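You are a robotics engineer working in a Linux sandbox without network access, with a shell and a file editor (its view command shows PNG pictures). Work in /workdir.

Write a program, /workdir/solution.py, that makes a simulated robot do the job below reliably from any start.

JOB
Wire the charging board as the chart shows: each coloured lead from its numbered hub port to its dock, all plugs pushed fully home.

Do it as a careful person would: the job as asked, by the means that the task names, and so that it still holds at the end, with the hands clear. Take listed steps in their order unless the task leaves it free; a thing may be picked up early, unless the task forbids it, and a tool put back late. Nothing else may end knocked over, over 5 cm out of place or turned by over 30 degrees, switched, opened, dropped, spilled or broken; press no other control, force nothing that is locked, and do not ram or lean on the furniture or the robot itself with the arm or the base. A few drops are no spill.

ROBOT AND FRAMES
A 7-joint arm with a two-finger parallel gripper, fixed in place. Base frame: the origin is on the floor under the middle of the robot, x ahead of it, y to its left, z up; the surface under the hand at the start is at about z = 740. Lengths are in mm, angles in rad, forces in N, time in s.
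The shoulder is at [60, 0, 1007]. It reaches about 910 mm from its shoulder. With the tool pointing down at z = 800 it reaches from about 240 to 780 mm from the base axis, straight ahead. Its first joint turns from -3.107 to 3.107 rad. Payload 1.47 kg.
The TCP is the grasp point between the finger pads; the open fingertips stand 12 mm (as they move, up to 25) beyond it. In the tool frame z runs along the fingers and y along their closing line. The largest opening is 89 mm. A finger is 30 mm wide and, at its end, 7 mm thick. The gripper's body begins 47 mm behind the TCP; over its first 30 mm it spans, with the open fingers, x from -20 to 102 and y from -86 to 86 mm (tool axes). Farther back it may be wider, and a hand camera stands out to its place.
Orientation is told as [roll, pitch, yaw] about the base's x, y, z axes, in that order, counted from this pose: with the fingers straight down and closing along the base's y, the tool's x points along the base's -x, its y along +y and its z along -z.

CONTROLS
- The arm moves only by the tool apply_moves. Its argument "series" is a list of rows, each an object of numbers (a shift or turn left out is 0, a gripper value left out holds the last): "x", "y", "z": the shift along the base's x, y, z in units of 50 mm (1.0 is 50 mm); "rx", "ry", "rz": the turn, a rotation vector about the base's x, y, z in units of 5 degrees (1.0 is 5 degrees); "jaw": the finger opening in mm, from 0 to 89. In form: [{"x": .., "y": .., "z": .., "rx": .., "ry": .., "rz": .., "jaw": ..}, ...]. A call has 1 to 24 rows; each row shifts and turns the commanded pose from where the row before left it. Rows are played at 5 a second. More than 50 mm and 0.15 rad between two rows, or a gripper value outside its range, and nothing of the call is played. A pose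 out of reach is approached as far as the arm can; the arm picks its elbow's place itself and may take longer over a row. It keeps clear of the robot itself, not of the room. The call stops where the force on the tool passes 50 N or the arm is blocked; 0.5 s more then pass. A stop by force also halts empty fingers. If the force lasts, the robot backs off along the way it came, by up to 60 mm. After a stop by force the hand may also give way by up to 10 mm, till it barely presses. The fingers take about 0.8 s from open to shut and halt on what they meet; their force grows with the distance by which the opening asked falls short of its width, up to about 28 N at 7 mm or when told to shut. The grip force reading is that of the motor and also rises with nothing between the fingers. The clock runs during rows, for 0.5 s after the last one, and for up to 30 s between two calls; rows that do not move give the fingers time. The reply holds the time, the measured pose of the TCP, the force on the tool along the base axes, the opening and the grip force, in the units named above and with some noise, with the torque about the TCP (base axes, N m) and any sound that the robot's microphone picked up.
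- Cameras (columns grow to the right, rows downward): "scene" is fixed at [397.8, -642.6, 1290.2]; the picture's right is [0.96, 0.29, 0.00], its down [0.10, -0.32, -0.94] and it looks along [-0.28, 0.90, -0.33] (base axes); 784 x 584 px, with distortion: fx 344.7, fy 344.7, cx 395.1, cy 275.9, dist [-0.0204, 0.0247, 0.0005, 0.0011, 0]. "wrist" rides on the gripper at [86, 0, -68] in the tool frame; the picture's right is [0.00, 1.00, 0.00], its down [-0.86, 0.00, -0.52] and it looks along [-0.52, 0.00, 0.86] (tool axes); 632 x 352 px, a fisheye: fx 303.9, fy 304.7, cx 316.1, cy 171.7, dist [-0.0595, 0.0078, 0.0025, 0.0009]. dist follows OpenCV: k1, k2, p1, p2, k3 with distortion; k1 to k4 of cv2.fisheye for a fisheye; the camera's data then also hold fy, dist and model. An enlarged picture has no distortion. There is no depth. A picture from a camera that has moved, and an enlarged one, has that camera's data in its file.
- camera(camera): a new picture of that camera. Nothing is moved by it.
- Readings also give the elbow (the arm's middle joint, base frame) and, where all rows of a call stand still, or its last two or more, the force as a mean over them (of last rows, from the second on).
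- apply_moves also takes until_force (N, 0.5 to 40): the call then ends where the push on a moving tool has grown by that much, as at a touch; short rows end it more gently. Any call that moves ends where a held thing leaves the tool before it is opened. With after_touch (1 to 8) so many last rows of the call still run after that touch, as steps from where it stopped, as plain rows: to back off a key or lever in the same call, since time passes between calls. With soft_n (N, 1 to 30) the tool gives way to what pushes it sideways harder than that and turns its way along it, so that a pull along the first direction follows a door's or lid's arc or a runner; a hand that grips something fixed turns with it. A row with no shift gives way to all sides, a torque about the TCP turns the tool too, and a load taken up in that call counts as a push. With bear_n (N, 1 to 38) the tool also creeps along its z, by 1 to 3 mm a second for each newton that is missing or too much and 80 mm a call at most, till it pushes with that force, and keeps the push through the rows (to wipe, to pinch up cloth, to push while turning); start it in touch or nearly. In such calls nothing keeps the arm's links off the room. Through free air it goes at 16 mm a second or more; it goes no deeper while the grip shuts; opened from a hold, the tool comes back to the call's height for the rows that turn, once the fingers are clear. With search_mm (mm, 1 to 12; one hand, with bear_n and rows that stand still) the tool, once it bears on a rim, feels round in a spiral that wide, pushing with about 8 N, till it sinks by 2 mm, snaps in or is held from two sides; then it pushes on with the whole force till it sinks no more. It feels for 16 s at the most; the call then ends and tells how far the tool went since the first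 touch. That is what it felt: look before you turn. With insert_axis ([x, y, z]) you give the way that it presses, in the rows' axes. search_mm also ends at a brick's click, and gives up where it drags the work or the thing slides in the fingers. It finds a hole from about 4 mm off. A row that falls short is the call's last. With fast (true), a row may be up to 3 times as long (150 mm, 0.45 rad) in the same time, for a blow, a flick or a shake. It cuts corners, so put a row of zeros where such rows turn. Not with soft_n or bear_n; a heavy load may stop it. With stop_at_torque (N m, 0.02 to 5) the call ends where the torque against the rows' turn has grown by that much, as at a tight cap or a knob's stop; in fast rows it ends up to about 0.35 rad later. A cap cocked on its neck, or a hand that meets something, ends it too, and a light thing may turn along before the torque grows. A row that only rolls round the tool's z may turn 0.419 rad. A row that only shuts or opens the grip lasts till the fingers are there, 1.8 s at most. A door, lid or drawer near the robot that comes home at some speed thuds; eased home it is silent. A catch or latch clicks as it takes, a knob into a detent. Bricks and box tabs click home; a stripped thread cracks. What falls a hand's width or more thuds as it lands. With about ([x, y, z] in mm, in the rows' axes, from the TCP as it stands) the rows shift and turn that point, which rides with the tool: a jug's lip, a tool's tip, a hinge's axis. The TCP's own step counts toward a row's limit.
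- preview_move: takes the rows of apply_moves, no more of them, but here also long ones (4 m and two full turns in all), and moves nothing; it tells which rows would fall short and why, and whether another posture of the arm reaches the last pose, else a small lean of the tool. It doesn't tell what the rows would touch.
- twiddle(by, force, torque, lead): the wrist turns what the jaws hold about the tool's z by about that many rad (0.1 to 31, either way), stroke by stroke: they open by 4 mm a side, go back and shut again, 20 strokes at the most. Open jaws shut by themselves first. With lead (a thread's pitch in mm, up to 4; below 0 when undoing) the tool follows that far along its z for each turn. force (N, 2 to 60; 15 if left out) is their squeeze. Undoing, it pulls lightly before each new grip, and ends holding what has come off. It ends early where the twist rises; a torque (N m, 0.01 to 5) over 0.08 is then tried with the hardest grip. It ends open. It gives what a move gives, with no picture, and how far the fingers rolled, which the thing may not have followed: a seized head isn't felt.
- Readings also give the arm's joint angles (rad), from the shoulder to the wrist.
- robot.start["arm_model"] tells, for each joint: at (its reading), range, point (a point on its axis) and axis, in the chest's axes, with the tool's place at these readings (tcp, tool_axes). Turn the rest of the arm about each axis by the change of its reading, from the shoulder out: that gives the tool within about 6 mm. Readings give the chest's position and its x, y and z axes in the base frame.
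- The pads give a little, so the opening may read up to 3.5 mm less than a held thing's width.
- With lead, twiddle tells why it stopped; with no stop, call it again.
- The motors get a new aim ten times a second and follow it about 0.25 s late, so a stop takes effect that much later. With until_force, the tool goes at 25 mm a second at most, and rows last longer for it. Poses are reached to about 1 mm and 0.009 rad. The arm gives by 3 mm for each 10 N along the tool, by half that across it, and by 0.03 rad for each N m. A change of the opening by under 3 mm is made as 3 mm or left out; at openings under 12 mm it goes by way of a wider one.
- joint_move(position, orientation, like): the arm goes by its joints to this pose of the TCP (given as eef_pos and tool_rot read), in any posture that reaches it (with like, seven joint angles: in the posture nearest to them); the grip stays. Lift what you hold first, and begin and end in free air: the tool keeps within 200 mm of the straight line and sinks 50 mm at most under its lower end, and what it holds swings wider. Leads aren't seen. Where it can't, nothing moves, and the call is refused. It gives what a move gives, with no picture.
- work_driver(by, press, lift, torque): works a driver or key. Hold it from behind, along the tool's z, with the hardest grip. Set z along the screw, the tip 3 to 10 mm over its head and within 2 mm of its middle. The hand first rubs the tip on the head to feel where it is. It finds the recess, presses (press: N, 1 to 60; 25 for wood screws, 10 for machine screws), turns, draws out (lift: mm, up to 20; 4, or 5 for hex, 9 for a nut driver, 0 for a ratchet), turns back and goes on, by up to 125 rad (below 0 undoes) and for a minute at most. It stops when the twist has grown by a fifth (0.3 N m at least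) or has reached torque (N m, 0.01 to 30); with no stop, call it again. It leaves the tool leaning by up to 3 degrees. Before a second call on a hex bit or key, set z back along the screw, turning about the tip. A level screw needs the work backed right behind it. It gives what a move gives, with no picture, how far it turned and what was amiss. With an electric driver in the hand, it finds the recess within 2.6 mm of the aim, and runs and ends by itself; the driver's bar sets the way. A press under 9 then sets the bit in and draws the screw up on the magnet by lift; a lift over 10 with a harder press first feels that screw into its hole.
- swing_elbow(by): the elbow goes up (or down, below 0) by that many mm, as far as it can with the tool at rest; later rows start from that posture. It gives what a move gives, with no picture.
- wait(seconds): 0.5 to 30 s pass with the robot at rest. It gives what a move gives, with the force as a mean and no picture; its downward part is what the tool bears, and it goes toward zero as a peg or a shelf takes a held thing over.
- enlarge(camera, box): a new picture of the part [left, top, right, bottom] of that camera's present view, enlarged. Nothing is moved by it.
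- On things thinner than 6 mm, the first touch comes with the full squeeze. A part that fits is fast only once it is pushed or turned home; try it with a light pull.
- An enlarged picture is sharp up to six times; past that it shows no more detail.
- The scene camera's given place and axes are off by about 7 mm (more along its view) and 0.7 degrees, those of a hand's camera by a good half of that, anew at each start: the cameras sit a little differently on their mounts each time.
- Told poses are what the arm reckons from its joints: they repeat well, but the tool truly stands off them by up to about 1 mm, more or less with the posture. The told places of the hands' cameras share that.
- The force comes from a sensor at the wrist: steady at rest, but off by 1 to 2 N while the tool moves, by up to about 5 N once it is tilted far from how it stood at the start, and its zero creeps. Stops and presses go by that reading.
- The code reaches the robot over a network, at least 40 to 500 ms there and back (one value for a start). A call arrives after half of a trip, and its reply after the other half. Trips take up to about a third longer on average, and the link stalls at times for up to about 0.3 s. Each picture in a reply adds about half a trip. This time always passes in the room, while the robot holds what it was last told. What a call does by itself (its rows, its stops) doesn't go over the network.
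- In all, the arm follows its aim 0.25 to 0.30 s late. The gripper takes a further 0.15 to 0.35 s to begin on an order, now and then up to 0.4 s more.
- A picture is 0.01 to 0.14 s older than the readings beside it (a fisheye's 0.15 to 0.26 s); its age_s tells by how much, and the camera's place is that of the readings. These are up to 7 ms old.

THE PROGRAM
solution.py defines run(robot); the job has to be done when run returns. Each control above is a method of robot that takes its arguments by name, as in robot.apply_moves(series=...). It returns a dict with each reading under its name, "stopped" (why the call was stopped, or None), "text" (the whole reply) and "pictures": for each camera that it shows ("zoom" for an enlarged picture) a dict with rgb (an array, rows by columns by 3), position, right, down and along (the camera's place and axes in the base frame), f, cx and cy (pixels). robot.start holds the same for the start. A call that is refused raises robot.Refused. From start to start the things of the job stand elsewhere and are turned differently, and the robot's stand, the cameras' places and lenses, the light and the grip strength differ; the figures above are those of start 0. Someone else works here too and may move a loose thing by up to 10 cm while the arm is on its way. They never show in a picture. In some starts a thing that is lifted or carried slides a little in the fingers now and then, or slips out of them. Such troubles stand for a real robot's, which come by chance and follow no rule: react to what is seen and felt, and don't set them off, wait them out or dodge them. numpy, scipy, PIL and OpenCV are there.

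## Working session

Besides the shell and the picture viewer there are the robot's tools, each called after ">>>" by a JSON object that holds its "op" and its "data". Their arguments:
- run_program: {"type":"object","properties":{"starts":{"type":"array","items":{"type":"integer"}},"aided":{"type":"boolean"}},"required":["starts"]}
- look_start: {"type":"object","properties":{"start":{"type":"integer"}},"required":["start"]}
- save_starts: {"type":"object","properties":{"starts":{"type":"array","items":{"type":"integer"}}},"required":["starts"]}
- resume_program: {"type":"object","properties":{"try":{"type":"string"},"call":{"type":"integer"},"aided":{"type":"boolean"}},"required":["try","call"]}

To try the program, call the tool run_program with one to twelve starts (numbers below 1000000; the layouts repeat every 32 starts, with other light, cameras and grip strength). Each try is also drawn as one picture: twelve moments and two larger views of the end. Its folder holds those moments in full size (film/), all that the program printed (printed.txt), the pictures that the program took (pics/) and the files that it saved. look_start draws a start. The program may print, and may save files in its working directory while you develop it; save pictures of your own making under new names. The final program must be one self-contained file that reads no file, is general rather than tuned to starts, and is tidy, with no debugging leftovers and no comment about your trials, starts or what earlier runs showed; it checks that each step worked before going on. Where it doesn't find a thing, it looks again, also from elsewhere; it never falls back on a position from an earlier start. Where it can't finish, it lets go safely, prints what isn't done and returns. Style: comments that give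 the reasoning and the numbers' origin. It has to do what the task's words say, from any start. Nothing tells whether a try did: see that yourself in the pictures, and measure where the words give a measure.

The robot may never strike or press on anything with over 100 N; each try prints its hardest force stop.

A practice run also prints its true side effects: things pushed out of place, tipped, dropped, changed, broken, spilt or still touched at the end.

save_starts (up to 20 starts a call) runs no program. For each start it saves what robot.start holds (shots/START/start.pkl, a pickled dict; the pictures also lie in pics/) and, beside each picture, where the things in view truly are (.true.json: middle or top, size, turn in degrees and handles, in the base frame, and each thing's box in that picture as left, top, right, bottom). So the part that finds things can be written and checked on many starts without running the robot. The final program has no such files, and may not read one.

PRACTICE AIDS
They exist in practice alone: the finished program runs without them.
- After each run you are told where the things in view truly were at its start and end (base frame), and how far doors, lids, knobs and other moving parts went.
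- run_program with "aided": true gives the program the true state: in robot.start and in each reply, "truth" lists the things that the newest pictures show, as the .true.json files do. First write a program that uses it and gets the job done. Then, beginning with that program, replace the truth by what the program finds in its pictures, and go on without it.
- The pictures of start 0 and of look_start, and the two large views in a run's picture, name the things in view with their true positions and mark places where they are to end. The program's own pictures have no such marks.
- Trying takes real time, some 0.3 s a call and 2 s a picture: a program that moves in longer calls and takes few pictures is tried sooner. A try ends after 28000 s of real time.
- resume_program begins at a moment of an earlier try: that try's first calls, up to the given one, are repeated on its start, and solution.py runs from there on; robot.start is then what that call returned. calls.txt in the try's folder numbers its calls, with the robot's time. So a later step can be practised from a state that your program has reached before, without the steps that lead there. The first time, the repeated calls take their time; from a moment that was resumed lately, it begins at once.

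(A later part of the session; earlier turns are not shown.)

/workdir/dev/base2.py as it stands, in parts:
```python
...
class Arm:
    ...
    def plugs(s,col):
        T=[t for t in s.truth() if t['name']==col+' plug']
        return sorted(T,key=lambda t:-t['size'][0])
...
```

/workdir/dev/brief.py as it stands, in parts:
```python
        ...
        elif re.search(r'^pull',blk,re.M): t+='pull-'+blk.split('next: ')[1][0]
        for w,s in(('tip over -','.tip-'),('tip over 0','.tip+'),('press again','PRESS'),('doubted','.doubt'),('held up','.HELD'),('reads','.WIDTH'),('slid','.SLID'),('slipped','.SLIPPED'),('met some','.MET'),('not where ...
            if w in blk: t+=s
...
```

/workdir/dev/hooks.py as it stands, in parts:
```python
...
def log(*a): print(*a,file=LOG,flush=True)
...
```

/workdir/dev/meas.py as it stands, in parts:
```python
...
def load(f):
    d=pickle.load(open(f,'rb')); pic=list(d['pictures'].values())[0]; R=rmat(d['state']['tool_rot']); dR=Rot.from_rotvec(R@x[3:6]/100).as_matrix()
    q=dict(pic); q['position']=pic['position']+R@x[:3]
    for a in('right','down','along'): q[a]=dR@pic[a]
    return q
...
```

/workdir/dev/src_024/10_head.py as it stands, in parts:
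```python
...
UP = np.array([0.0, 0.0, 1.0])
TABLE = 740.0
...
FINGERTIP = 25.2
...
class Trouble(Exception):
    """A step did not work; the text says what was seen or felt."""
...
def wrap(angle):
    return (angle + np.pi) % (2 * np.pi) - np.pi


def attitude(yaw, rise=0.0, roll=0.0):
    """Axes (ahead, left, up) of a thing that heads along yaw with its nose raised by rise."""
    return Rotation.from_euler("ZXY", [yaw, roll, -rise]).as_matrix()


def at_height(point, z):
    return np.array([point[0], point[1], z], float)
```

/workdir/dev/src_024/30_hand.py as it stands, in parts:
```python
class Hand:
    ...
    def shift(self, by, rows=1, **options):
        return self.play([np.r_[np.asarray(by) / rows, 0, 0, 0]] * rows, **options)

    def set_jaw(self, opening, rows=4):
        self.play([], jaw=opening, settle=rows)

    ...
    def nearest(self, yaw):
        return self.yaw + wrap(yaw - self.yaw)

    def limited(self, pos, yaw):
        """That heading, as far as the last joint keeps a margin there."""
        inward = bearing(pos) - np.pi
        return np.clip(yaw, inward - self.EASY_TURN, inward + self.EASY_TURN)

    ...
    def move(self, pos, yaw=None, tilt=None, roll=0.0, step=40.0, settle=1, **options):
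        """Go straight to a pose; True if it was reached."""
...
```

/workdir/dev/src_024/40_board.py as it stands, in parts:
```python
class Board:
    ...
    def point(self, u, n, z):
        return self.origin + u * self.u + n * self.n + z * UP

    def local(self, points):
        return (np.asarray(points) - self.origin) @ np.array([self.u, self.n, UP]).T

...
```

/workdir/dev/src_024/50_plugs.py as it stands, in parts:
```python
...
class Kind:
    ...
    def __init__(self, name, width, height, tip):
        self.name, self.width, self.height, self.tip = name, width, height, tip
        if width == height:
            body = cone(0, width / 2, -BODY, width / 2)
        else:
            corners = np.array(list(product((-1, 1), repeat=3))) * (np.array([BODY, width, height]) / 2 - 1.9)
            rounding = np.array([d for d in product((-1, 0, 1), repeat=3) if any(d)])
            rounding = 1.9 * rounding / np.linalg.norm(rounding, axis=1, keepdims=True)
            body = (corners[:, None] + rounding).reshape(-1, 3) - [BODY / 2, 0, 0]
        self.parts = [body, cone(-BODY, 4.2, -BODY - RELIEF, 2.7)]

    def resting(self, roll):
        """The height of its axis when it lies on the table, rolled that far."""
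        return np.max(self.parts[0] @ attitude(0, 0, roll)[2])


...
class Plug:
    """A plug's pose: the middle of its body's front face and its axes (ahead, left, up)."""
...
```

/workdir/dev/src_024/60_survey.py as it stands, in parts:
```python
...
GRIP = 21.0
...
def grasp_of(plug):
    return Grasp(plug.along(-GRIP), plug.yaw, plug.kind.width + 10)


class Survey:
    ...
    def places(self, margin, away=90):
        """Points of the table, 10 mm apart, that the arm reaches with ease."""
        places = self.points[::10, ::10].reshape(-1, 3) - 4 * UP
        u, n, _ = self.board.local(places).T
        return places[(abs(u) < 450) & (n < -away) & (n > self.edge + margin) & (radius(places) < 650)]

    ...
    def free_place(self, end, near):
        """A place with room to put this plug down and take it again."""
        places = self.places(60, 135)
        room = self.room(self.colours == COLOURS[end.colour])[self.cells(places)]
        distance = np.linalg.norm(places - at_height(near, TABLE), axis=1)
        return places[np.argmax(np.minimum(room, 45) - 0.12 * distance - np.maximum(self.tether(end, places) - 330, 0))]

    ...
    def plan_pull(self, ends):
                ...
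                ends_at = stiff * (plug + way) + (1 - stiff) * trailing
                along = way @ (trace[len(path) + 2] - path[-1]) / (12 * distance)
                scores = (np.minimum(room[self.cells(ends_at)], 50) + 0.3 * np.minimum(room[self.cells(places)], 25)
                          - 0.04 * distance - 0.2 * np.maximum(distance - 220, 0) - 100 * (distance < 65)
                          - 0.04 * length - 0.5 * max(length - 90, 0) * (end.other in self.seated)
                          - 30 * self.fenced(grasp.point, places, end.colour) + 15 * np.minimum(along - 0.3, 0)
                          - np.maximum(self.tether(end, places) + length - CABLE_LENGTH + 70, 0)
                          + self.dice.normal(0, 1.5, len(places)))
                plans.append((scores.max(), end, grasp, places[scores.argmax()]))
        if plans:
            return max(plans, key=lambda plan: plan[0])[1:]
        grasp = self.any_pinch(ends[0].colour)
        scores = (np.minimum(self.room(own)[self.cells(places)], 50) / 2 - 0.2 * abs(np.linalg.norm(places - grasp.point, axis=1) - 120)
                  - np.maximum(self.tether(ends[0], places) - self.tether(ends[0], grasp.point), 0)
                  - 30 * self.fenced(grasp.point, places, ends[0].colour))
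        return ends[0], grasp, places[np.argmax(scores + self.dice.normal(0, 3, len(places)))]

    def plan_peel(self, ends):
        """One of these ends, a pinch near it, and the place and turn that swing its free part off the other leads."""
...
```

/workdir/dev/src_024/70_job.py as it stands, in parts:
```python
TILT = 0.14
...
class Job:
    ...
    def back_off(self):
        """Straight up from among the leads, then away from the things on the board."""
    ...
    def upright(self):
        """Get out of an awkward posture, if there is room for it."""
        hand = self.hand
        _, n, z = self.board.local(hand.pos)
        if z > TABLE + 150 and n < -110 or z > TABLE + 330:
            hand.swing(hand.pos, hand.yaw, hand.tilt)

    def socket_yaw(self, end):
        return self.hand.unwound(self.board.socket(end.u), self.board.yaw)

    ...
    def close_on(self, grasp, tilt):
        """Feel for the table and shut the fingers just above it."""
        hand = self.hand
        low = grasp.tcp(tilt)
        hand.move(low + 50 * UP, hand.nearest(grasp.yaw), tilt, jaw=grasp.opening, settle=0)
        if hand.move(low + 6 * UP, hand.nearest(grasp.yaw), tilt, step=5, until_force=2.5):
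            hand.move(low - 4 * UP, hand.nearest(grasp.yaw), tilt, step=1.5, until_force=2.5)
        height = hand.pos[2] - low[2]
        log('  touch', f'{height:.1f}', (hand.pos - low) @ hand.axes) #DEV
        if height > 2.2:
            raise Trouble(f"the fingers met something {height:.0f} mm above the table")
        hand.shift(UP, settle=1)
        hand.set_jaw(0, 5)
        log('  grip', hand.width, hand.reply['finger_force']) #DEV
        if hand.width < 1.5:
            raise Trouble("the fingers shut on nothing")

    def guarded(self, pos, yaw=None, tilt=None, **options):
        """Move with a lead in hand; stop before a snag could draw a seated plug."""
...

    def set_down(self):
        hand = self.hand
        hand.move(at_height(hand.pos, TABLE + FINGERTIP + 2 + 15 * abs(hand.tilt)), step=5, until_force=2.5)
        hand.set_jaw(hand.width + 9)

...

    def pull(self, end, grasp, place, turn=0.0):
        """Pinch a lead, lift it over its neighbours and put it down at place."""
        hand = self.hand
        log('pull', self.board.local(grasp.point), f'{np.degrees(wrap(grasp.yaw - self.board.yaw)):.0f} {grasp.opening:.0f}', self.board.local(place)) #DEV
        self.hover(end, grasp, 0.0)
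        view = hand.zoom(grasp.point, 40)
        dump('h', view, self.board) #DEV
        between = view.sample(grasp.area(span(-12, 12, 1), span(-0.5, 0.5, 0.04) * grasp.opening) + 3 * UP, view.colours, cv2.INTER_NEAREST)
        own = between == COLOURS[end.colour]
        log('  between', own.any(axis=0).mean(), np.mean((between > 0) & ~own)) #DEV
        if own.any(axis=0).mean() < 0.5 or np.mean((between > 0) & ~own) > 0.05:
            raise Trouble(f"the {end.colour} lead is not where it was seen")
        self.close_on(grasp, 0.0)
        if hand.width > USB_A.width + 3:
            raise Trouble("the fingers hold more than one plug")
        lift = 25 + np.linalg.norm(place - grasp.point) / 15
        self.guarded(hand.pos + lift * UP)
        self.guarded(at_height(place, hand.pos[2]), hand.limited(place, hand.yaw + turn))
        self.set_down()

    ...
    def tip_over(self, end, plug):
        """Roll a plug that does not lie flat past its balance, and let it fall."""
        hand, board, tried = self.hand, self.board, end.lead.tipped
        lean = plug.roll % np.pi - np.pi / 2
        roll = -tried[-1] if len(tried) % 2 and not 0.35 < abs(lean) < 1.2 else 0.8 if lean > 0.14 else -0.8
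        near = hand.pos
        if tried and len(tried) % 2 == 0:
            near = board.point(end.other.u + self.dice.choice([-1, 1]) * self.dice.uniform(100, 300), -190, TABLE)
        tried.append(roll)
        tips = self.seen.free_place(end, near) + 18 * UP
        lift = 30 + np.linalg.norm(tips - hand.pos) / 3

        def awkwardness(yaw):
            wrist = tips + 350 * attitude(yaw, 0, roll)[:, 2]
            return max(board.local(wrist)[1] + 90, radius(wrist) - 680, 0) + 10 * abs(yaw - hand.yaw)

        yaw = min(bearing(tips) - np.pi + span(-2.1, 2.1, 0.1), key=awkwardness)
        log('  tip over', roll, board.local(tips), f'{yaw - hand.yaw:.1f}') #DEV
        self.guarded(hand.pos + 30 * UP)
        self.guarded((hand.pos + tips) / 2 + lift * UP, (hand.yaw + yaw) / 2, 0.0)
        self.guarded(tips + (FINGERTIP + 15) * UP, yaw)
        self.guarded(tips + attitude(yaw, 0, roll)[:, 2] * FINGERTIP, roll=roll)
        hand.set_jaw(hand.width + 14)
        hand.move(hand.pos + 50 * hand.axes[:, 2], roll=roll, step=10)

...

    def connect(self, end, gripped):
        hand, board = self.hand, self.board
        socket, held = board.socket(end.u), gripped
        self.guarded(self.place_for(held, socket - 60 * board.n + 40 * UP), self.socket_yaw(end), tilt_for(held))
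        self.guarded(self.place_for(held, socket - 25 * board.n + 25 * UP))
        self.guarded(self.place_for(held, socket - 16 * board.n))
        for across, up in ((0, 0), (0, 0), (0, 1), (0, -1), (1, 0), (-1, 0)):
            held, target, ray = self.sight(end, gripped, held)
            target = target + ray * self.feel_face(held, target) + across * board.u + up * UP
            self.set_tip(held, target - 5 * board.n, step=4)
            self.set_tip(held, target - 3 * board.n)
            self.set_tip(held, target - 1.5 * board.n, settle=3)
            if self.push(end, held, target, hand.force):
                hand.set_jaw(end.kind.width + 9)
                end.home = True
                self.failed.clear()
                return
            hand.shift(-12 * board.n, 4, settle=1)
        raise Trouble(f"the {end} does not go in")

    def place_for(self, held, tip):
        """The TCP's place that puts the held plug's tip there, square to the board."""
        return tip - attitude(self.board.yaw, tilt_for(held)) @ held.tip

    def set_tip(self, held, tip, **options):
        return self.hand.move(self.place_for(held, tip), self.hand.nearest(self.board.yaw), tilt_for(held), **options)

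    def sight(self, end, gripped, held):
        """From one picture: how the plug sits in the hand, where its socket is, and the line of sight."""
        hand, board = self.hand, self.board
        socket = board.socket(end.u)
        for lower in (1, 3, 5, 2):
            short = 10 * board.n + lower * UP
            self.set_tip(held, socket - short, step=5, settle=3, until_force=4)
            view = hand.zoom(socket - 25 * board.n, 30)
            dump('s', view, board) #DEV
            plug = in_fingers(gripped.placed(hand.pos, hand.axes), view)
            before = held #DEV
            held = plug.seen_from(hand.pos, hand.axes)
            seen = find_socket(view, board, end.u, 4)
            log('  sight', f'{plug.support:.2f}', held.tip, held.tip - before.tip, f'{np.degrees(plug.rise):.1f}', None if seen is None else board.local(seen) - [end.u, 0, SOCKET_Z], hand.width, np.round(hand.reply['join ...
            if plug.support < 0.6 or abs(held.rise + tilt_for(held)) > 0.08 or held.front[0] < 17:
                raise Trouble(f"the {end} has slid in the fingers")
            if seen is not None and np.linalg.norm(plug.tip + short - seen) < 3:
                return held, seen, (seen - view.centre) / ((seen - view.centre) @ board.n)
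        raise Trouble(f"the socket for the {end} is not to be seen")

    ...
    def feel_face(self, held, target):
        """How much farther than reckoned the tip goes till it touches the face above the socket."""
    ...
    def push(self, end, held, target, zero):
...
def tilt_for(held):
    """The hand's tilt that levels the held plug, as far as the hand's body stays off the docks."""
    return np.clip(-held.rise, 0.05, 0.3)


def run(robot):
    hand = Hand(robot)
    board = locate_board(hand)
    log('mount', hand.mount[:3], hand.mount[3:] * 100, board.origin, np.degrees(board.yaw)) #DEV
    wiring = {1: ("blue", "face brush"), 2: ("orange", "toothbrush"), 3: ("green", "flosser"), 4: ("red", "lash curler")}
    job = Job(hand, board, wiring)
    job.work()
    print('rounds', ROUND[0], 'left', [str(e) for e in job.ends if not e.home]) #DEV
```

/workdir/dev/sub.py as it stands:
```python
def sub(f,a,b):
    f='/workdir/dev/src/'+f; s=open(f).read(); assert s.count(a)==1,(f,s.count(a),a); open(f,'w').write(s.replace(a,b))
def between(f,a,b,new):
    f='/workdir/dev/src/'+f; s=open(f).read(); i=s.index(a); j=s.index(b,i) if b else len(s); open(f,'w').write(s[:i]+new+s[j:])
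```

View /workdir/dev/v.jpg

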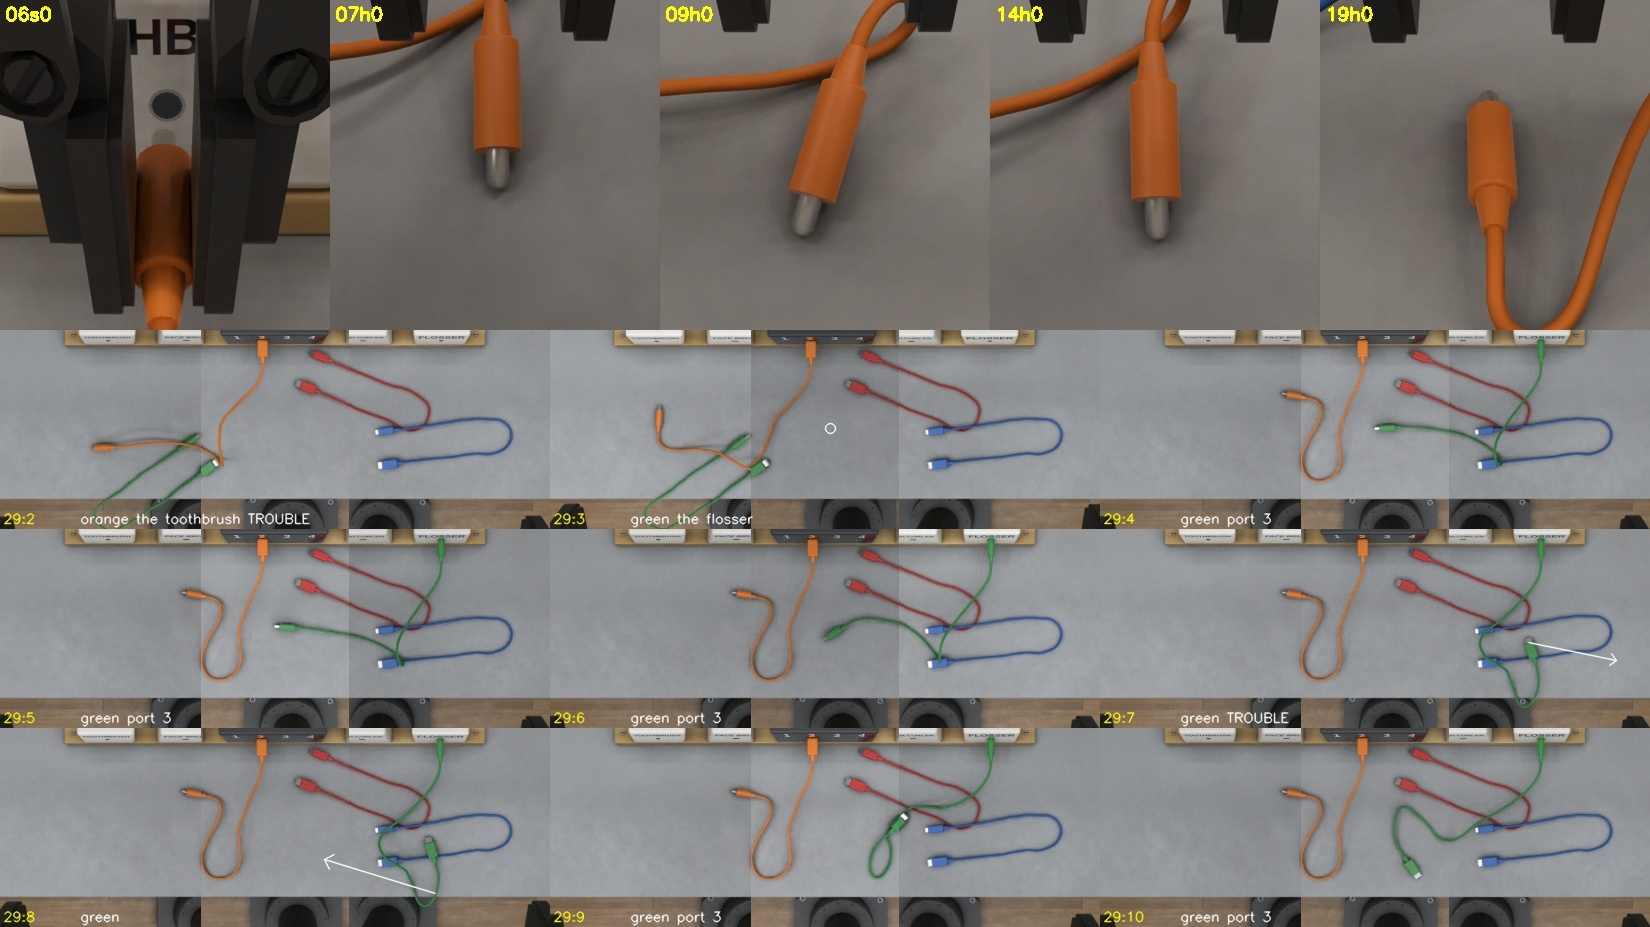

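```bash
cd /workdir; cat > /tmp/e6.py <<'E'
import sys; sys.path.insert(0,'dev')
from sub import *
F='70_job.py'
sub(F,'own.any(axis=0).mean() < 0.5','own.any(axis=0).mean() < 0.3')
sub(F,'''            near = board.point(end.other.u + self.dice.choice([-1, 1]) * self.dice.uniform(100, 300), -190, TABLE)
''','''            across = np.sign(end.other.u - board.local(near)[0])
            near = board.point(end.other.u + across * self.dice.uniform(80, 250), -190, TABLE)
''')
sub(F,'''        hand.move(low + 50 * UP, hand.nearest(grasp.yaw), tilt, jaw=grasp.opening, settle=0)
''','''        if hand.pos[2] > low[2] + 50:
            hand.move(low + 50 * UP, hand.nearest(grasp.yaw), tilt, jaw=grasp.opening, settle=0)
''')
between(F,'    def set_down(','    def pull(','''    def set_down(self, play=9):
        hand = self.hand
        hand.move(at_height(hand.pos, TABLE + FINGERTIP + 2 + 15 * abs(hand.tilt)), step=5, until_force=2.5)
        hand.set_jaw(hand.width + play)

    def seek_room(self):
        """Bring what the fingers hold over a free place on the table."""
        hand, board = self.hand, self.board
        u, n, z = board.local(hand.pos)
        self.upright()
        hand.move(board.point(u, min(n, -110), max(z, TABLE + 90)), step=10, until_force=6)
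        place = self.seen.free_place(self.end, board.point(u - np.sign(u) * max(z - TABLE - 250, 0), n, z))
        hand.move(place + 90 * UP, hand.limited(place, hand.yaw), TILT, step=20, until_force=6)

    def let_go(self):
        """Lay down what the fingers hold, and get clear."""
        hand = self.hand
        if hand.shut and hand.width > 1.5:
            if hand.pos[2] > TABLE + FINGERTIP + 12:
                self.seek_room()
            self.set_down()
        elif hand.shut:
            hand.set_jaw(14)
        self.back_off()

    def regrip(self, held):
        """Let a plug that has slid lie down between the loosened fingers, and take it anew."""
        hand = self.hand
        log('  regrip') #DEV
        self.seek_room()
        self.set_down(play=4)
        front = hand.pos + hand.axes @ [np.clip(held.front[0], GRIP - 10, GRIP + 10), 0, -FINGERTIP]
        plug = Plug(held.colour, held.kind, at_height(front, TABLE + held.kind.resting(0)), attitude(hand.yaw))
        self.close_on(grasp_of(plug), TILT)
        held = self.gripped(plug)
        self.guarded(hand.pos + 60 * UP)
        return held

''')
between(F,'    def connect(','    def place_for(','''    def connect(self, end, gripped):
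        """Bring the gripped plug before its socket and push it home."""
        hand, board = self.hand, self.board
        self.approach(end, gripped)
        held, aims = gripped, [(0, 0), (0, 0), (0, 1), (0, -1), (1, 0), (-1, 0)]
        for _ in range(len(aims)):
            held, target, ray = self.sight(end, gripped, held)
            if has_slid(held):
                gripped = held = self.regrip(held)
                self.approach(end, held)
                continue
            across, up = aims.pop(0)
            target = target + ray * self.feel_face(held, target) + across * board.u + up * UP
            self.set_tip(held, target - 5 * board.n, step=4)
            self.set_tip(held, target - 3 * board.n)
            self.set_tip(held, target - 1.5 * board.n, settle=3)
            if self.push(end, held, target, hand.force):
                hand.set_jaw(end.kind.width + 9)
                end.home = True
                self.failed.clear()
                return
            hand.shift(-12 * board.n, 4, settle=1)
        raise Trouble(f"the {end} does not go in")

    def approach(self, end, held):
        socket, inward = self.board.socket(end.u), self.board.n
        self.guarded(self.place_for(held, socket - 60 * inward + 40 * UP), self.socket_yaw(end), tilt_for(held))
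        self.guarded(self.place_for(held, socket - 25 * inward + 25 * UP))
        self.guarded(self.place_for(held, socket - 16 * inward))

''')
sub(F,'''            if plug.support < 0.6 or abs(held.rise + tilt_for(held)) > 0.08 or held.front[0] < 17:
                raise Trouble(f"the {end} has slid in the fingers")
''','''            if has_slid(held):
                return held, None, None
''')
sub(F,'''def run(robot):''','''def has_slid(held):
    """Whether a plug no longer sits in the fingers so that it could be pushed home."""
    return held.support < 0.6 or abs(held.rise + tilt_for(held)) > 0.08 or not 17 < held.front[0] < 32


def run(robot):''')
F='60_survey.py'
sub(F,'''                plans.append((scores.max(), end, grasp, places[scores.argmax()]))
''','''                place = places[scores.argmax()]
                x, y, _ = place - self.board.point(end.other.u, -150, TABLE)
                turn = np.clip(wrap(np.arctan2(y, x) - self.plugs[end].yaw), -1.2, 1.2) * (length < 30 and end.other in self.seated)
                plans.append((scores.max(), end, grasp, place, turn))
''')
sub(F,'''len(places)))]

    def plan_peel''','''len(places)))], 0.0

    def plan_peel''')
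sub('70_job.py','def pull(self, end, grasp, place, turn=0.0):','def pull(self, end, grasp, place, turn):')
sub('50_plugs.py','self.name, self.width, self.height, self.tip = name, width, height, tip','self.name, self.width, self.tip = name, width, tip')
E
python3 /tmp/e6.py; sed -i "s/('press again','PRESS')/('press again','PRESS'),('regrip','.regrip')/" dev/brief.py; sh dev/build.sh; python3 dev/lint.py; ls runs/024_start30/pics | head -5; python3 - <<'E'
import cv2,numpy as np,glob,json
ims=[cv2.imread(sorted(glob.glob(f'runs/024_start{s}/pics/*wrist.png'))[-1]) for s in (30,5,27,29)]
cv2.imwrite('dev/v.jpg',np.vstack([np.hstack(ims[:2]),np.hstack(ims[2:])]))
for s in range(32):
    T=[t for f in glob.glob(f'shots/{s}/pics/*.true.json') for t in (lambda j: j if isinstance(j,list) else j.get('things',j))(json.load(open(f)))]
    c=[t for t in T if 'chart' in str(t)]
    if c and s<4: print(c[0])
E
```

```text
unused ['time'] [] set()
000_scene.json
000_scene.png
000_wrist.json
000_wrist.png
004_wrist.json
```

View /workdir/dev/v.jpg

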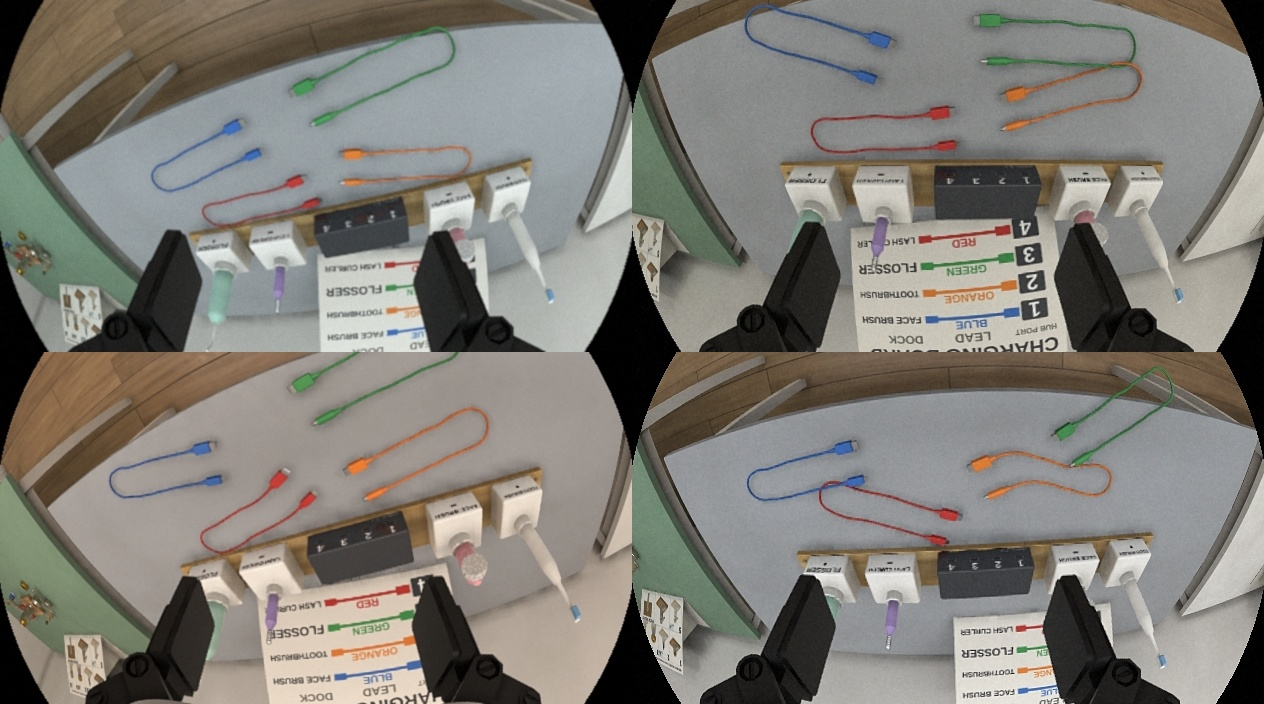

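```bash
cd /workdir; ls; ls dev; wc -l dev/src/*; cat dev/build.sh; cat dev/src/10_head.py dev/src/20_view.py dev/src/30_hand.py
```

```text
__pycache__
dev
pics
runs
shots
solution.py
start0
ba.py
base.py
base2.py
brief.py
build.sh
exp_lift.py
hooks.py
kin.py
lint.py
meas.py
naive.py
ov.py
sheet.py
sheet_scene_0.jpg
sheet_scene_1.jpg
sheet_scene_2.jpg
sheet_scene_3.jpg
sheet_wrist_0.jpg
sheet_wrist_1.jpg
sheet_wrist_2.jpg
show.py
src
src_014
src_017
src_020
src_021
src_023
src_024
sub.py
sv.py
t_cross.py
t_cross2.py
t_fit.py
t_fit2.py
t_hand.py
t_hand2.py
t_hue.py
t_inhand.py
t_inhand2.py
t_land.py
t_lay.py
t_mirror.py
t_order.py
t_peel.py
t_plan.py
t_reach.py
t_reach2.py
t_reach3.py
t_seat.py
t_settle.py
t_side.py
t_sl.py
t_sl2.py
t_sl3.py
t_slant.py
t_spot.py
t_tab.py
t_things.py
t_under.py
t_under2.py
v.jpg
v2.jpg
xs.py
   48 dev/src/10_head.py
   70 dev/src/20_view.py
  120 dev/src/30_hand.py
   94 dev/src/40_board.py
   47 dev/src/45_locate.py
  168 dev/src/50_plugs.py
  309 dev/src/60_survey.py
  479 dev/src/70_job.py
 1335 total
# usage: build.sh [RUNDIR ROUND [STOP]]
cd /workdir; cat dev/src/*.py dev/hooks.py > solution.py
if [ -n "$1" ]; then echo "RESUME=('/workdir/runs/$1',$2,${1##*start}); STOP=${3:-99}" >> solution.py
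 t=$(grep -B1 "^--- $2 " runs/$1/log.txt | head -1 | cut -c3-); grep " $t s" runs/$1/calls.txt
else echo "RESUME=None; STOP=${STOP:-99}" >> solution.py; fi
python3 -m py_compile solution.py
"""Wire the charging board: each lead from its hub port to its dock."""
from itertools import combinations, permutations, product

import cv2
import numpy as np
from scipy.optimize import least_squares
from scipy.spatial.transform import Rotation

UP = np.array([0.0, 0.0, 1.0])
TABLE = 740.0
SOCKET_Z = TABLE + 40
BOX_TOP = TABLE + 66
PLANK_TOP = TABLE + 14
PORTS = {1: -60.0, 2: -20.0, 3: 20.0, 4: 60.0}
DOCKS = {"toothbrush": -300.0, "face brush": -170.0, "lash curler": 170.0, "flosser": 300.0}
SHOULDER = np.array([60.0, 0.0, 1007.0])
TOOL_DOWN = np.diag([-1.0, 1.0, -1.0])
FINGERTIP = 25.2
COLOURS = {"red": 1, "orange": 2, "green": 3, "blue": 4}


class Trouble(Exception):
    """A step did not work; the text says what was seen or felt."""


def heading(yaw):
    return np.array([np.cos(yaw), np.sin(yaw), 0.0])


def bearing(point):
    return np.arctan2(point[1] - SHOULDER[1], point[0] - SHOULDER[0])


def radius(points):
    return np.linalg.norm((points - SHOULDER)[..., :2], axis=-1)


def wrap(angle):
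    return (angle + np.pi) % (2 * np.pi) - np.pi


def attitude(yaw, rise=0.0, roll=0.0):
    """Axes (ahead, left, up) of a thing that heads along yaw with its nose raised by rise."""
    return Rotation.from_euler("ZXY", [yaw, roll, -rise]).as_matrix()


def at_height(point, z):
    return np.array([point[0], point[1], z], float)


class View:
    """A picture with its camera's geometry."""

    def __init__(self, picture, tool=np.eye(3), mount=np.zeros(6), white=np.ones(3)):
        self.picture = picture
        self.rgb = picture["rgb"]
        balanced = cv2.GaussianBlur(self.rgb / white, (0, 0), 0.7)
        self.colours, self.chroma = lead_colours(balanced), np.ptp(balanced, axis=-1)
        self.tool = tool
        self.remount(mount)

    def remount(self, mount):
        """Correct the told camera by a shift (mm) and a turn (rad), both in tool axes."""
        told = np.array([self.picture[k] for k in ("right", "down", "along")])
        self.centre = self.picture["position"] + self.tool @ mount[:3]
        self.axes = Rotation.from_rotvec(self.tool @ mount[3:]).apply(told)

    def project(self, points):
        p = self.picture
        x, y, z = np.moveaxis((np.asarray(points) - self.centre) @ self.axes.T, -1, 0)
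        r = np.hypot(x, y) + 1e-9
        angle = np.minimum(np.arctan2(r, z), 1.4)
        if p.get("model") == "fisheye":
            spread = angle * np.polyval(np.r_[p["dist"][::-1], 1], angle ** 2)
        else:
            spread = np.tan(angle)
        return np.stack([p["cx"] + p["f"] * spread * x / r,
                         p["cy"] + p.get("fy", p["f"]) * spread * y / r], -1)

    def sample(self, points, image=None, how=cv2.INTER_LINEAR):
        """The picture (or a map of its size) at a grid of points; 0 where it ends."""
        uv = self.project(points).astype(np.float32)
        return cv2.remap(self.rgb if image is None else image, uv[..., 0], uv[..., 1], how)

    def scale(self, point):
        """Millimetres per pixel at a point."""
        return np.linalg.norm(point - self.centre) / self.picture["f"]


def hsv(rgb):
    return cv2.split(cv2.cvtColor(rgb.astype(np.float32) / 255, cv2.COLOR_RGB2HSV))


def white_of(rgb):
    """The camera's colour cast, taken from the grey table."""
    _, saturation, value = hsv(rgb)
    grey = np.median(rgb[(saturation < 0.25) & (value > 0.3) & (value < 0.9)], axis=0)
    return grey / grey.mean()


def lead_colours(rgb):
    """For each pixel the number of the lead whose colour it has, or 0."""
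    hue, saturation, value = hsv(rgb)
    hue = (hue + 60) % 360 - 60
    tests = {"red": (abs(hue) < 11) & (saturation > 0.38),
             "orange": (hue >= 11) & (hue < 19 + 13 * saturation) & (saturation > 0.42),
             "green": (abs(hue - 120) < 22) & (saturation > 0.28),
             "blue": (abs(hue - 219) < 14) & (saturation > 0.34)}
    return sum(COLOURS[name] * (test & (value > 0.12)) for name, test in tests.items()).astype(np.uint8)


def grid(origin, first, firsts, second, seconds):
    """Points of a plane: columns step along the first direction, rows along the second."""
    return origin + firsts[None, :, None] * first + seconds[:, None, None] * second


def span(low, high, step):
    return np.arange(low, high + step / 2, step)


class Hand:
    """The arm's moves and the wrist camera."""

    LAST_JOINT = 2.95
    EASY_TURN = 2.75

    def __init__(self, robot):
        self.robot = robot
        self.mount = np.zeros(6)
        self.white = np.ones(3)
        self.heard = ""
        self.shut = False
        self.read(robot.start)
        told = View(robot.start["pictures"]["wrist"])
        self.lens = dict(told.picture, position=(told.centre - self.pos) @ self.tool,
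                         **dict(zip(("right", "down", "along"), told.axes @ self.tool)))

    def call(self, control, **arguments):
        try:
            return getattr(self.robot, control)(**arguments)
        except self.robot.Refused as refusal:
            raise Trouble(f"{control} was refused: {refusal}") from refusal

    def read(self, reply):
        self.reply = reply
        self.pos = np.array(reply["eef_pos"], float)
        self.axes = Rotation.from_euler("xyz", reply["tool_rot"]).as_matrix()
        self.tool = self.axes @ TOOL_DOWN
        yaw, self.roll, pitch = Rotation.from_matrix(self.axes).as_euler("ZXY")
        self.tilt = -pitch
        expected = bearing(self.pos) - np.pi - reply["joint angles"][6]
        self.yaw = expected + wrap(yaw - expected)
        self.force = np.array(reply.get("mean force", reply["force"]), float)
        self.width = reply["grip_width"]
        self.heard += " ".join(line for line in reply["text"].splitlines() if line.startswith("heard"))

    def play(self, steps, jaw=None, settle=0, **options):
        """Play rows of (shift in mm, turn in rad); True if nothing stopped them."""
        units = np.repeat([50.0, np.radians(5)], 3)
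        steps = list(steps) + [np.zeros(6)] * settle
        rows = [dict(zip(("x", "y", "z", "rx", "ry", "rz"), map(float, s / units))) for s in steps]
        if jaw is not None:
            rows[0]["jaw"], self.shut = float(jaw), jaw == 0
        self.read(self.call("apply_moves", series=rows, **options))
        return not self.reply["stopped"]

    def shift(self, by, rows=1, **options):
        return self.play([np.r_[np.asarray(by) / rows, 0, 0, 0]] * rows, **options)

    def set_jaw(self, opening, rows=4):
        self.play([], jaw=opening, settle=rows)

    def overrun(self, pos, yaw):
        """How far the last joint would pass its range with the elbow upright."""
        return max(0.0, abs(bearing(pos) - np.pi - yaw) - self.LAST_JOINT)

    def unwound(self, pos, yaw, slack=0.0, near=None):
        """That heading, counted so that the last joint gets there: the nearest within slack."""
        near = self.yaw if near is None else near
        options = near + wrap(yaw - near) + 2 * np.pi * np.array([0, -1, 1])
        return min(options, key=lambda y: (max(self.overrun(pos, y), slack), abs(y - near)))

    def nearest(self, yaw):
        return self.yaw + wrap(yaw - self.yaw)

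    def limited(self, pos, yaw):
        """That heading, as far as the last joint keeps a margin there."""
        inward = bearing(pos) - np.pi
        return np.clip(yaw, inward - self.EASY_TURN, inward + self.EASY_TURN)

    def carried(self, pos):
        """The heading at another place that leaves the last joint as it is."""
        return self.yaw + bearing(pos) - bearing(self.pos)

    def move(self, pos, yaw=None, tilt=None, roll=0.0, step=40.0, settle=1, **options):
        """Go straight to a pose; True if it was reached."""
        pos = np.asarray(pos, float)
        goal = np.array([self.yaw if yaw is None else yaw, self.tilt if tilt is None else tilt, roll])
        for _ in range(6):
            now = np.array([self.yaw, self.tilt, self.roll])
            count = int(np.ceil(max(np.linalg.norm(pos - self.pos) / step, np.linalg.norm(goal - now) / 0.14, 1)))
            last = count + settle <= 24
            turns = [attitude(*(now + (goal - now) * k / count)) for k in range(min(count, 24 if last else 20) + 1)]
            steps = [np.r_[(pos - self.pos) / count, Rotation.from_matrix(b @ a.T).as_rotvec()]
                     for a, b in zip(turns, turns[1:])]
            if not self.play(steps, settle=settle if last else 1, **options):
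                return False
            if last:
                break
        return np.linalg.norm(pos - self.pos) < 6 and abs(goal[0] - self.yaw) < 0.05

    def swing(self, pos, yaw, tilt):
        """Go through free air by the joints, into the posture with the elbow upright.

        The heading is reached as far as the last joint keeps a margin.
        """
        yaw = self.limited(pos, yaw)
        upright = [bearing(pos), 0.0, 0.0, 2.1, 0.0, 1.0, bearing(pos) - np.pi - yaw]
        orientation = Rotation.from_matrix(attitude(yaw, tilt)).as_euler("xyz")
        try:
            self.read(self.robot.joint_move(position=pos.tolist(), orientation=orientation.tolist(), like=upright))
        except self.robot.Refused as refusal:
            print(refusal)

    def look(self):
        return View(self.call("camera", camera="wrist")["pictures"]["wrist"], self.tool, self.mount)

    def zoom(self, point, radius):
        """An enlarged picture of what lies within radius of a point."""
        lens = dict(self.lens, position=self.pos + self.tool @ self.lens["position"],
                    **{k: self.tool @ self.lens[k] for k in ("right", "down", "along")})
        view = View(lens, self.tool, self.mount)
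        half = np.clip(lens["f"] * np.arctan(radius / np.linalg.norm(point - view.centre)), 50, 200)
        size = np.array(view.rgb.shape[1::-1])
        middle = np.clip(view.project(point), 20, size - 20)
        half = np.minimum(half, np.minimum(middle, size - middle))
        reply = self.call("enlarge", camera="wrist", box=np.r_[middle - half, middle + half].tolist())
        return View(reply["pictures"]["zoom"], self.tool, self.mount, self.white)
```

```bash
cd /workdir; cat dev/src/40_board.py dev/src/45_locate.py
```

```text
class Board:
    """The board's frame: u to the right along it, n into its faces, from the hub's middle."""

    def __init__(self, x, y, yaw):
        self.yaw = yaw
        self.origin = np.array([x, y, 0.0])
        self.u, self.n = heading(yaw - np.pi / 2), heading(yaw)

    def point(self, u, n, z):
        return self.origin + u * self.u + n * self.n + z * UP

    def local(self, points):
        return (np.asarray(points) - self.origin) @ np.array([self.u, self.n, UP]).T

    def socket(self, u):
        return self.point(u, 0, SOCKET_Z)


def spot_board(views):
    """The board's rough pose and a score from 0 to 1, by its white, black and wooden parts."""
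    step = 5.0
    xs = span(-900, 1000, step)
    layers = [(BOX_TOP, [(u, 40, 4, 36) for u in DOCKS.values()], "white", 0.3),
              (BOX_TOP, [(0, 78, 4, 70)], "black", 0.3),
              (PLANK_TOP - 5, [(u, 12, 0, 8) for u in (-360, -235, -105, 105, 235, 360)], "wood", 0.2),
              (SOCKET_Z, [(u, 40, -2, 2) for u in DOCKS.values()], "white", 0.1),
              (TABLE, [(0, 370, -45, -10)], "grey", 0.1)]
    maps = []
    for z, _, kind, _ in layers:
        points = grid(z * UP, heading(0), xs, heading(np.pi / 2), xs)
        votes = [(v.sample(points, surface_map(v.rgb, kind)), v.sample(points).max(-1) > 0) for v in views]
        maps.append(sum(v for v, _ in votes) / np.maximum(sum(seen for _, seen in votes), 1).astype(np.float32))
    best = (-1.0, None)
    offsets = span(-400, 400, step)
    around = grid(np.zeros(3), heading(0), offsets, heading(np.pi / 2), offsets)
    for yaw in np.radians(np.arange(0, 360, 2)):
        u, n, _ = np.moveaxis(Board(0, 0, yaw).local(around), -1, 0)
        score = 0
        for seen, (_, patches, _, weight) in zip(maps, layers):
            kernel = sum((abs(u - middle) <= half) & (n >= near) & (n <= far) for middle, half, near, far in patches)
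            score = score + weight * cv2.filter2D(seen, -1, kernel / kernel.sum(), borderType=cv2.BORDER_CONSTANT)
        score[points @ heading(yaw) < 300] = 0
        row, column = np.unravel_index(score.argmax(), score.shape)
        if score[row, column] > best[0]:
            best = (score[row, column], Board(xs[column], xs[row], yaw))
    return best


def surface_map(rgb, kind):
    hue, saturation, value = hsv(rgb)
    plain = (saturation < 0.25) & (value > 0.25)
    value = value / np.median(value[plain])
    return {"white": np.clip((value - 0.95) / 0.25, 0, 1) * (saturation < 0.3),
            "black": (value < 0.6) & (value > 0.05) & (saturation < 0.35),
            "wood": (abs(hue - 35) < 12) & (saturation > 0.35),
            "grey": plain & (abs(value - 0.9) < 0.3)}[kind].astype(np.float32)


def find_socket(view, board, u, reach):
    """Where on the face the socket expected at u appears, within reach (mm), or None."""
    step = 0.125
    half = 8.5 if u in PORTS.values() else 6.5 if abs(u) < 200 else 5.25
    a, b = np.meshgrid(span(-half, half, step), span(-5, 5, step))
    if u in PORTS.values():
        pattern = np.exp(-np.maximum(abs(a) - 7.1, abs(b) - 3.25) ** 2 / 0.4)
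    elif abs(u) < 200:
        pattern = np.clip(2 * np.maximum(abs(a) - 5.0, abs(b) - 2.1), -1, 1)
    else:
        pattern = np.clip(2 * (np.hypot(a, b) - 3.6), -1, 1)
    face = grid(board.socket(u), board.u, span(-half - reach, half + reach, step), UP, span(-5 - reach, 5 + reach, step))
    grey = cv2.cvtColor(view.sample(face), cv2.COLOR_RGB2GRAY).astype(np.float32)
    match = cv2.matchTemplate(grey, pattern.astype(np.float32), cv2.TM_CCOEFF_NORMED)
    _, score, _, (column, row) = cv2.minMaxLoc(match)
    if score < (0.55 if u in PORTS.values() else 0.8):
        return None
    return face[row + a.shape[0] // 2, column + a.shape[1] // 2]


def fit_board(sightings, board):
    """The board's pose, the wrist camera's mounting error and the misfit (mm) of each sighting."""
    def misfit(x):
        guess, out = Board(*x[:3]), []
        for view, u, pixel in sightings:
            view.remount(x[3:])
            socket = guess.socket(u)
            out.extend((view.project(socket) - pixel) * view.scale(socket))
        prior = (x - start) / [30, 30, 0.1, 4, 4, 4, 0.007, 0.007, 0.007]
        return np.r_[out, 0.2 * prior]

    start = np.r_[board.origin[:2], board.yaw, np.zeros(6)]
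    fit = least_squares(misfit, start, loss="soft_l1", f_scale=0.3, x_scale=[1, 1, .003, 1, 1, 1, .003, .003, .003])
    return Board(*fit.x[:3]), fit.x[3:], np.hypot(*fit.fun[:-9].reshape(-1, 2).T)


def locate_board(hand):
    """Find the board roughly, then fit it and the wrist camera's mount to its sockets."""
    views = [View(picture) for picture in hand.robot.start["pictures"].values()]
    score, board = spot_board(views)
    hand.move(at_height(hand.pos, max(hand.pos[2], 1090)), jaw=89)
    ahead = bearing(board.origin if score > 0.55 else hand.pos)
    for turn in (0.0, 0.6, -0.6, 1.2, -1.2):
        lookout = at_height(SHOULDER + 330 * heading(ahead + turn), 1090)
        hand.move(lookout, hand.unwound(lookout, ahead + turn - 0.25), 0.15)
        view = hand.look()
        score, board = spot_board([view])
        if score > 0.65:
            hand.white = white_of(view.rgb)
            try:
                return sight_sockets(hand, board)
            except Trouble as trouble:
                print(trouble)
                hand.move(at_height(hand.pos - 60 * board.n, 1090), tilt=0.15)
    raise Trouble("the charging board was not found")


def sight_sockets(hand, board):
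    tour = [(0.0, -0.35, 0.5, 100, 90), (-170.0, 0.0, 0.3, 100, 110), (-300.0, 0.3, 0.5, 90, 90),
            (0.0, -0.7, 0.15, 80, 110), (170.0, -0.7, 0.5, 90, 90), (300.0, -0.85, 0.3, 100, 110),
            (0.0, 0.8, 0.3, 130, 110)]
    sightings = []
    hand.move(board.point(0, -180, TABLE + 200), hand.unwound(board.origin, board.yaw - 0.35, 0.1), 0.3)
    for u, turn, tilt, back, height in tour:
        place = at_height(board.socket(u) - back * heading(board.yaw + turn), TABLE + height)
        yaw = hand.unwound(place, board.yaw + turn, 0.3)
        if abs(yaw - hand.yaw) > np.pi:
            hand.move(board.point(u, -180, TABLE + 130), yaw, tilt)
        hand.move(place, yaw, tilt, settle=2)
        view = hand.zoom(board.socket(u), 35 if u else 75)
        for socket in [u] if u else PORTS.values():
            seen = find_socket(view, board, socket, 16)
            if seen is not None:
                sightings.append((view, socket, view.project(seen)))
        if sightings:
            board, hand.mount, misfit = fit_board(sightings, board)
    good = [s for s, miss in zip(sightings, misfit) if miss < 0.7] if sightings else []
    if len(good) < 7 or len({view for view, _, _ in good}) < 4:
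        raise Trouble(f"only {len(good)} sightings of sockets agree")
    board, hand.mount, _ = fit_board(good, board)
    return board
```

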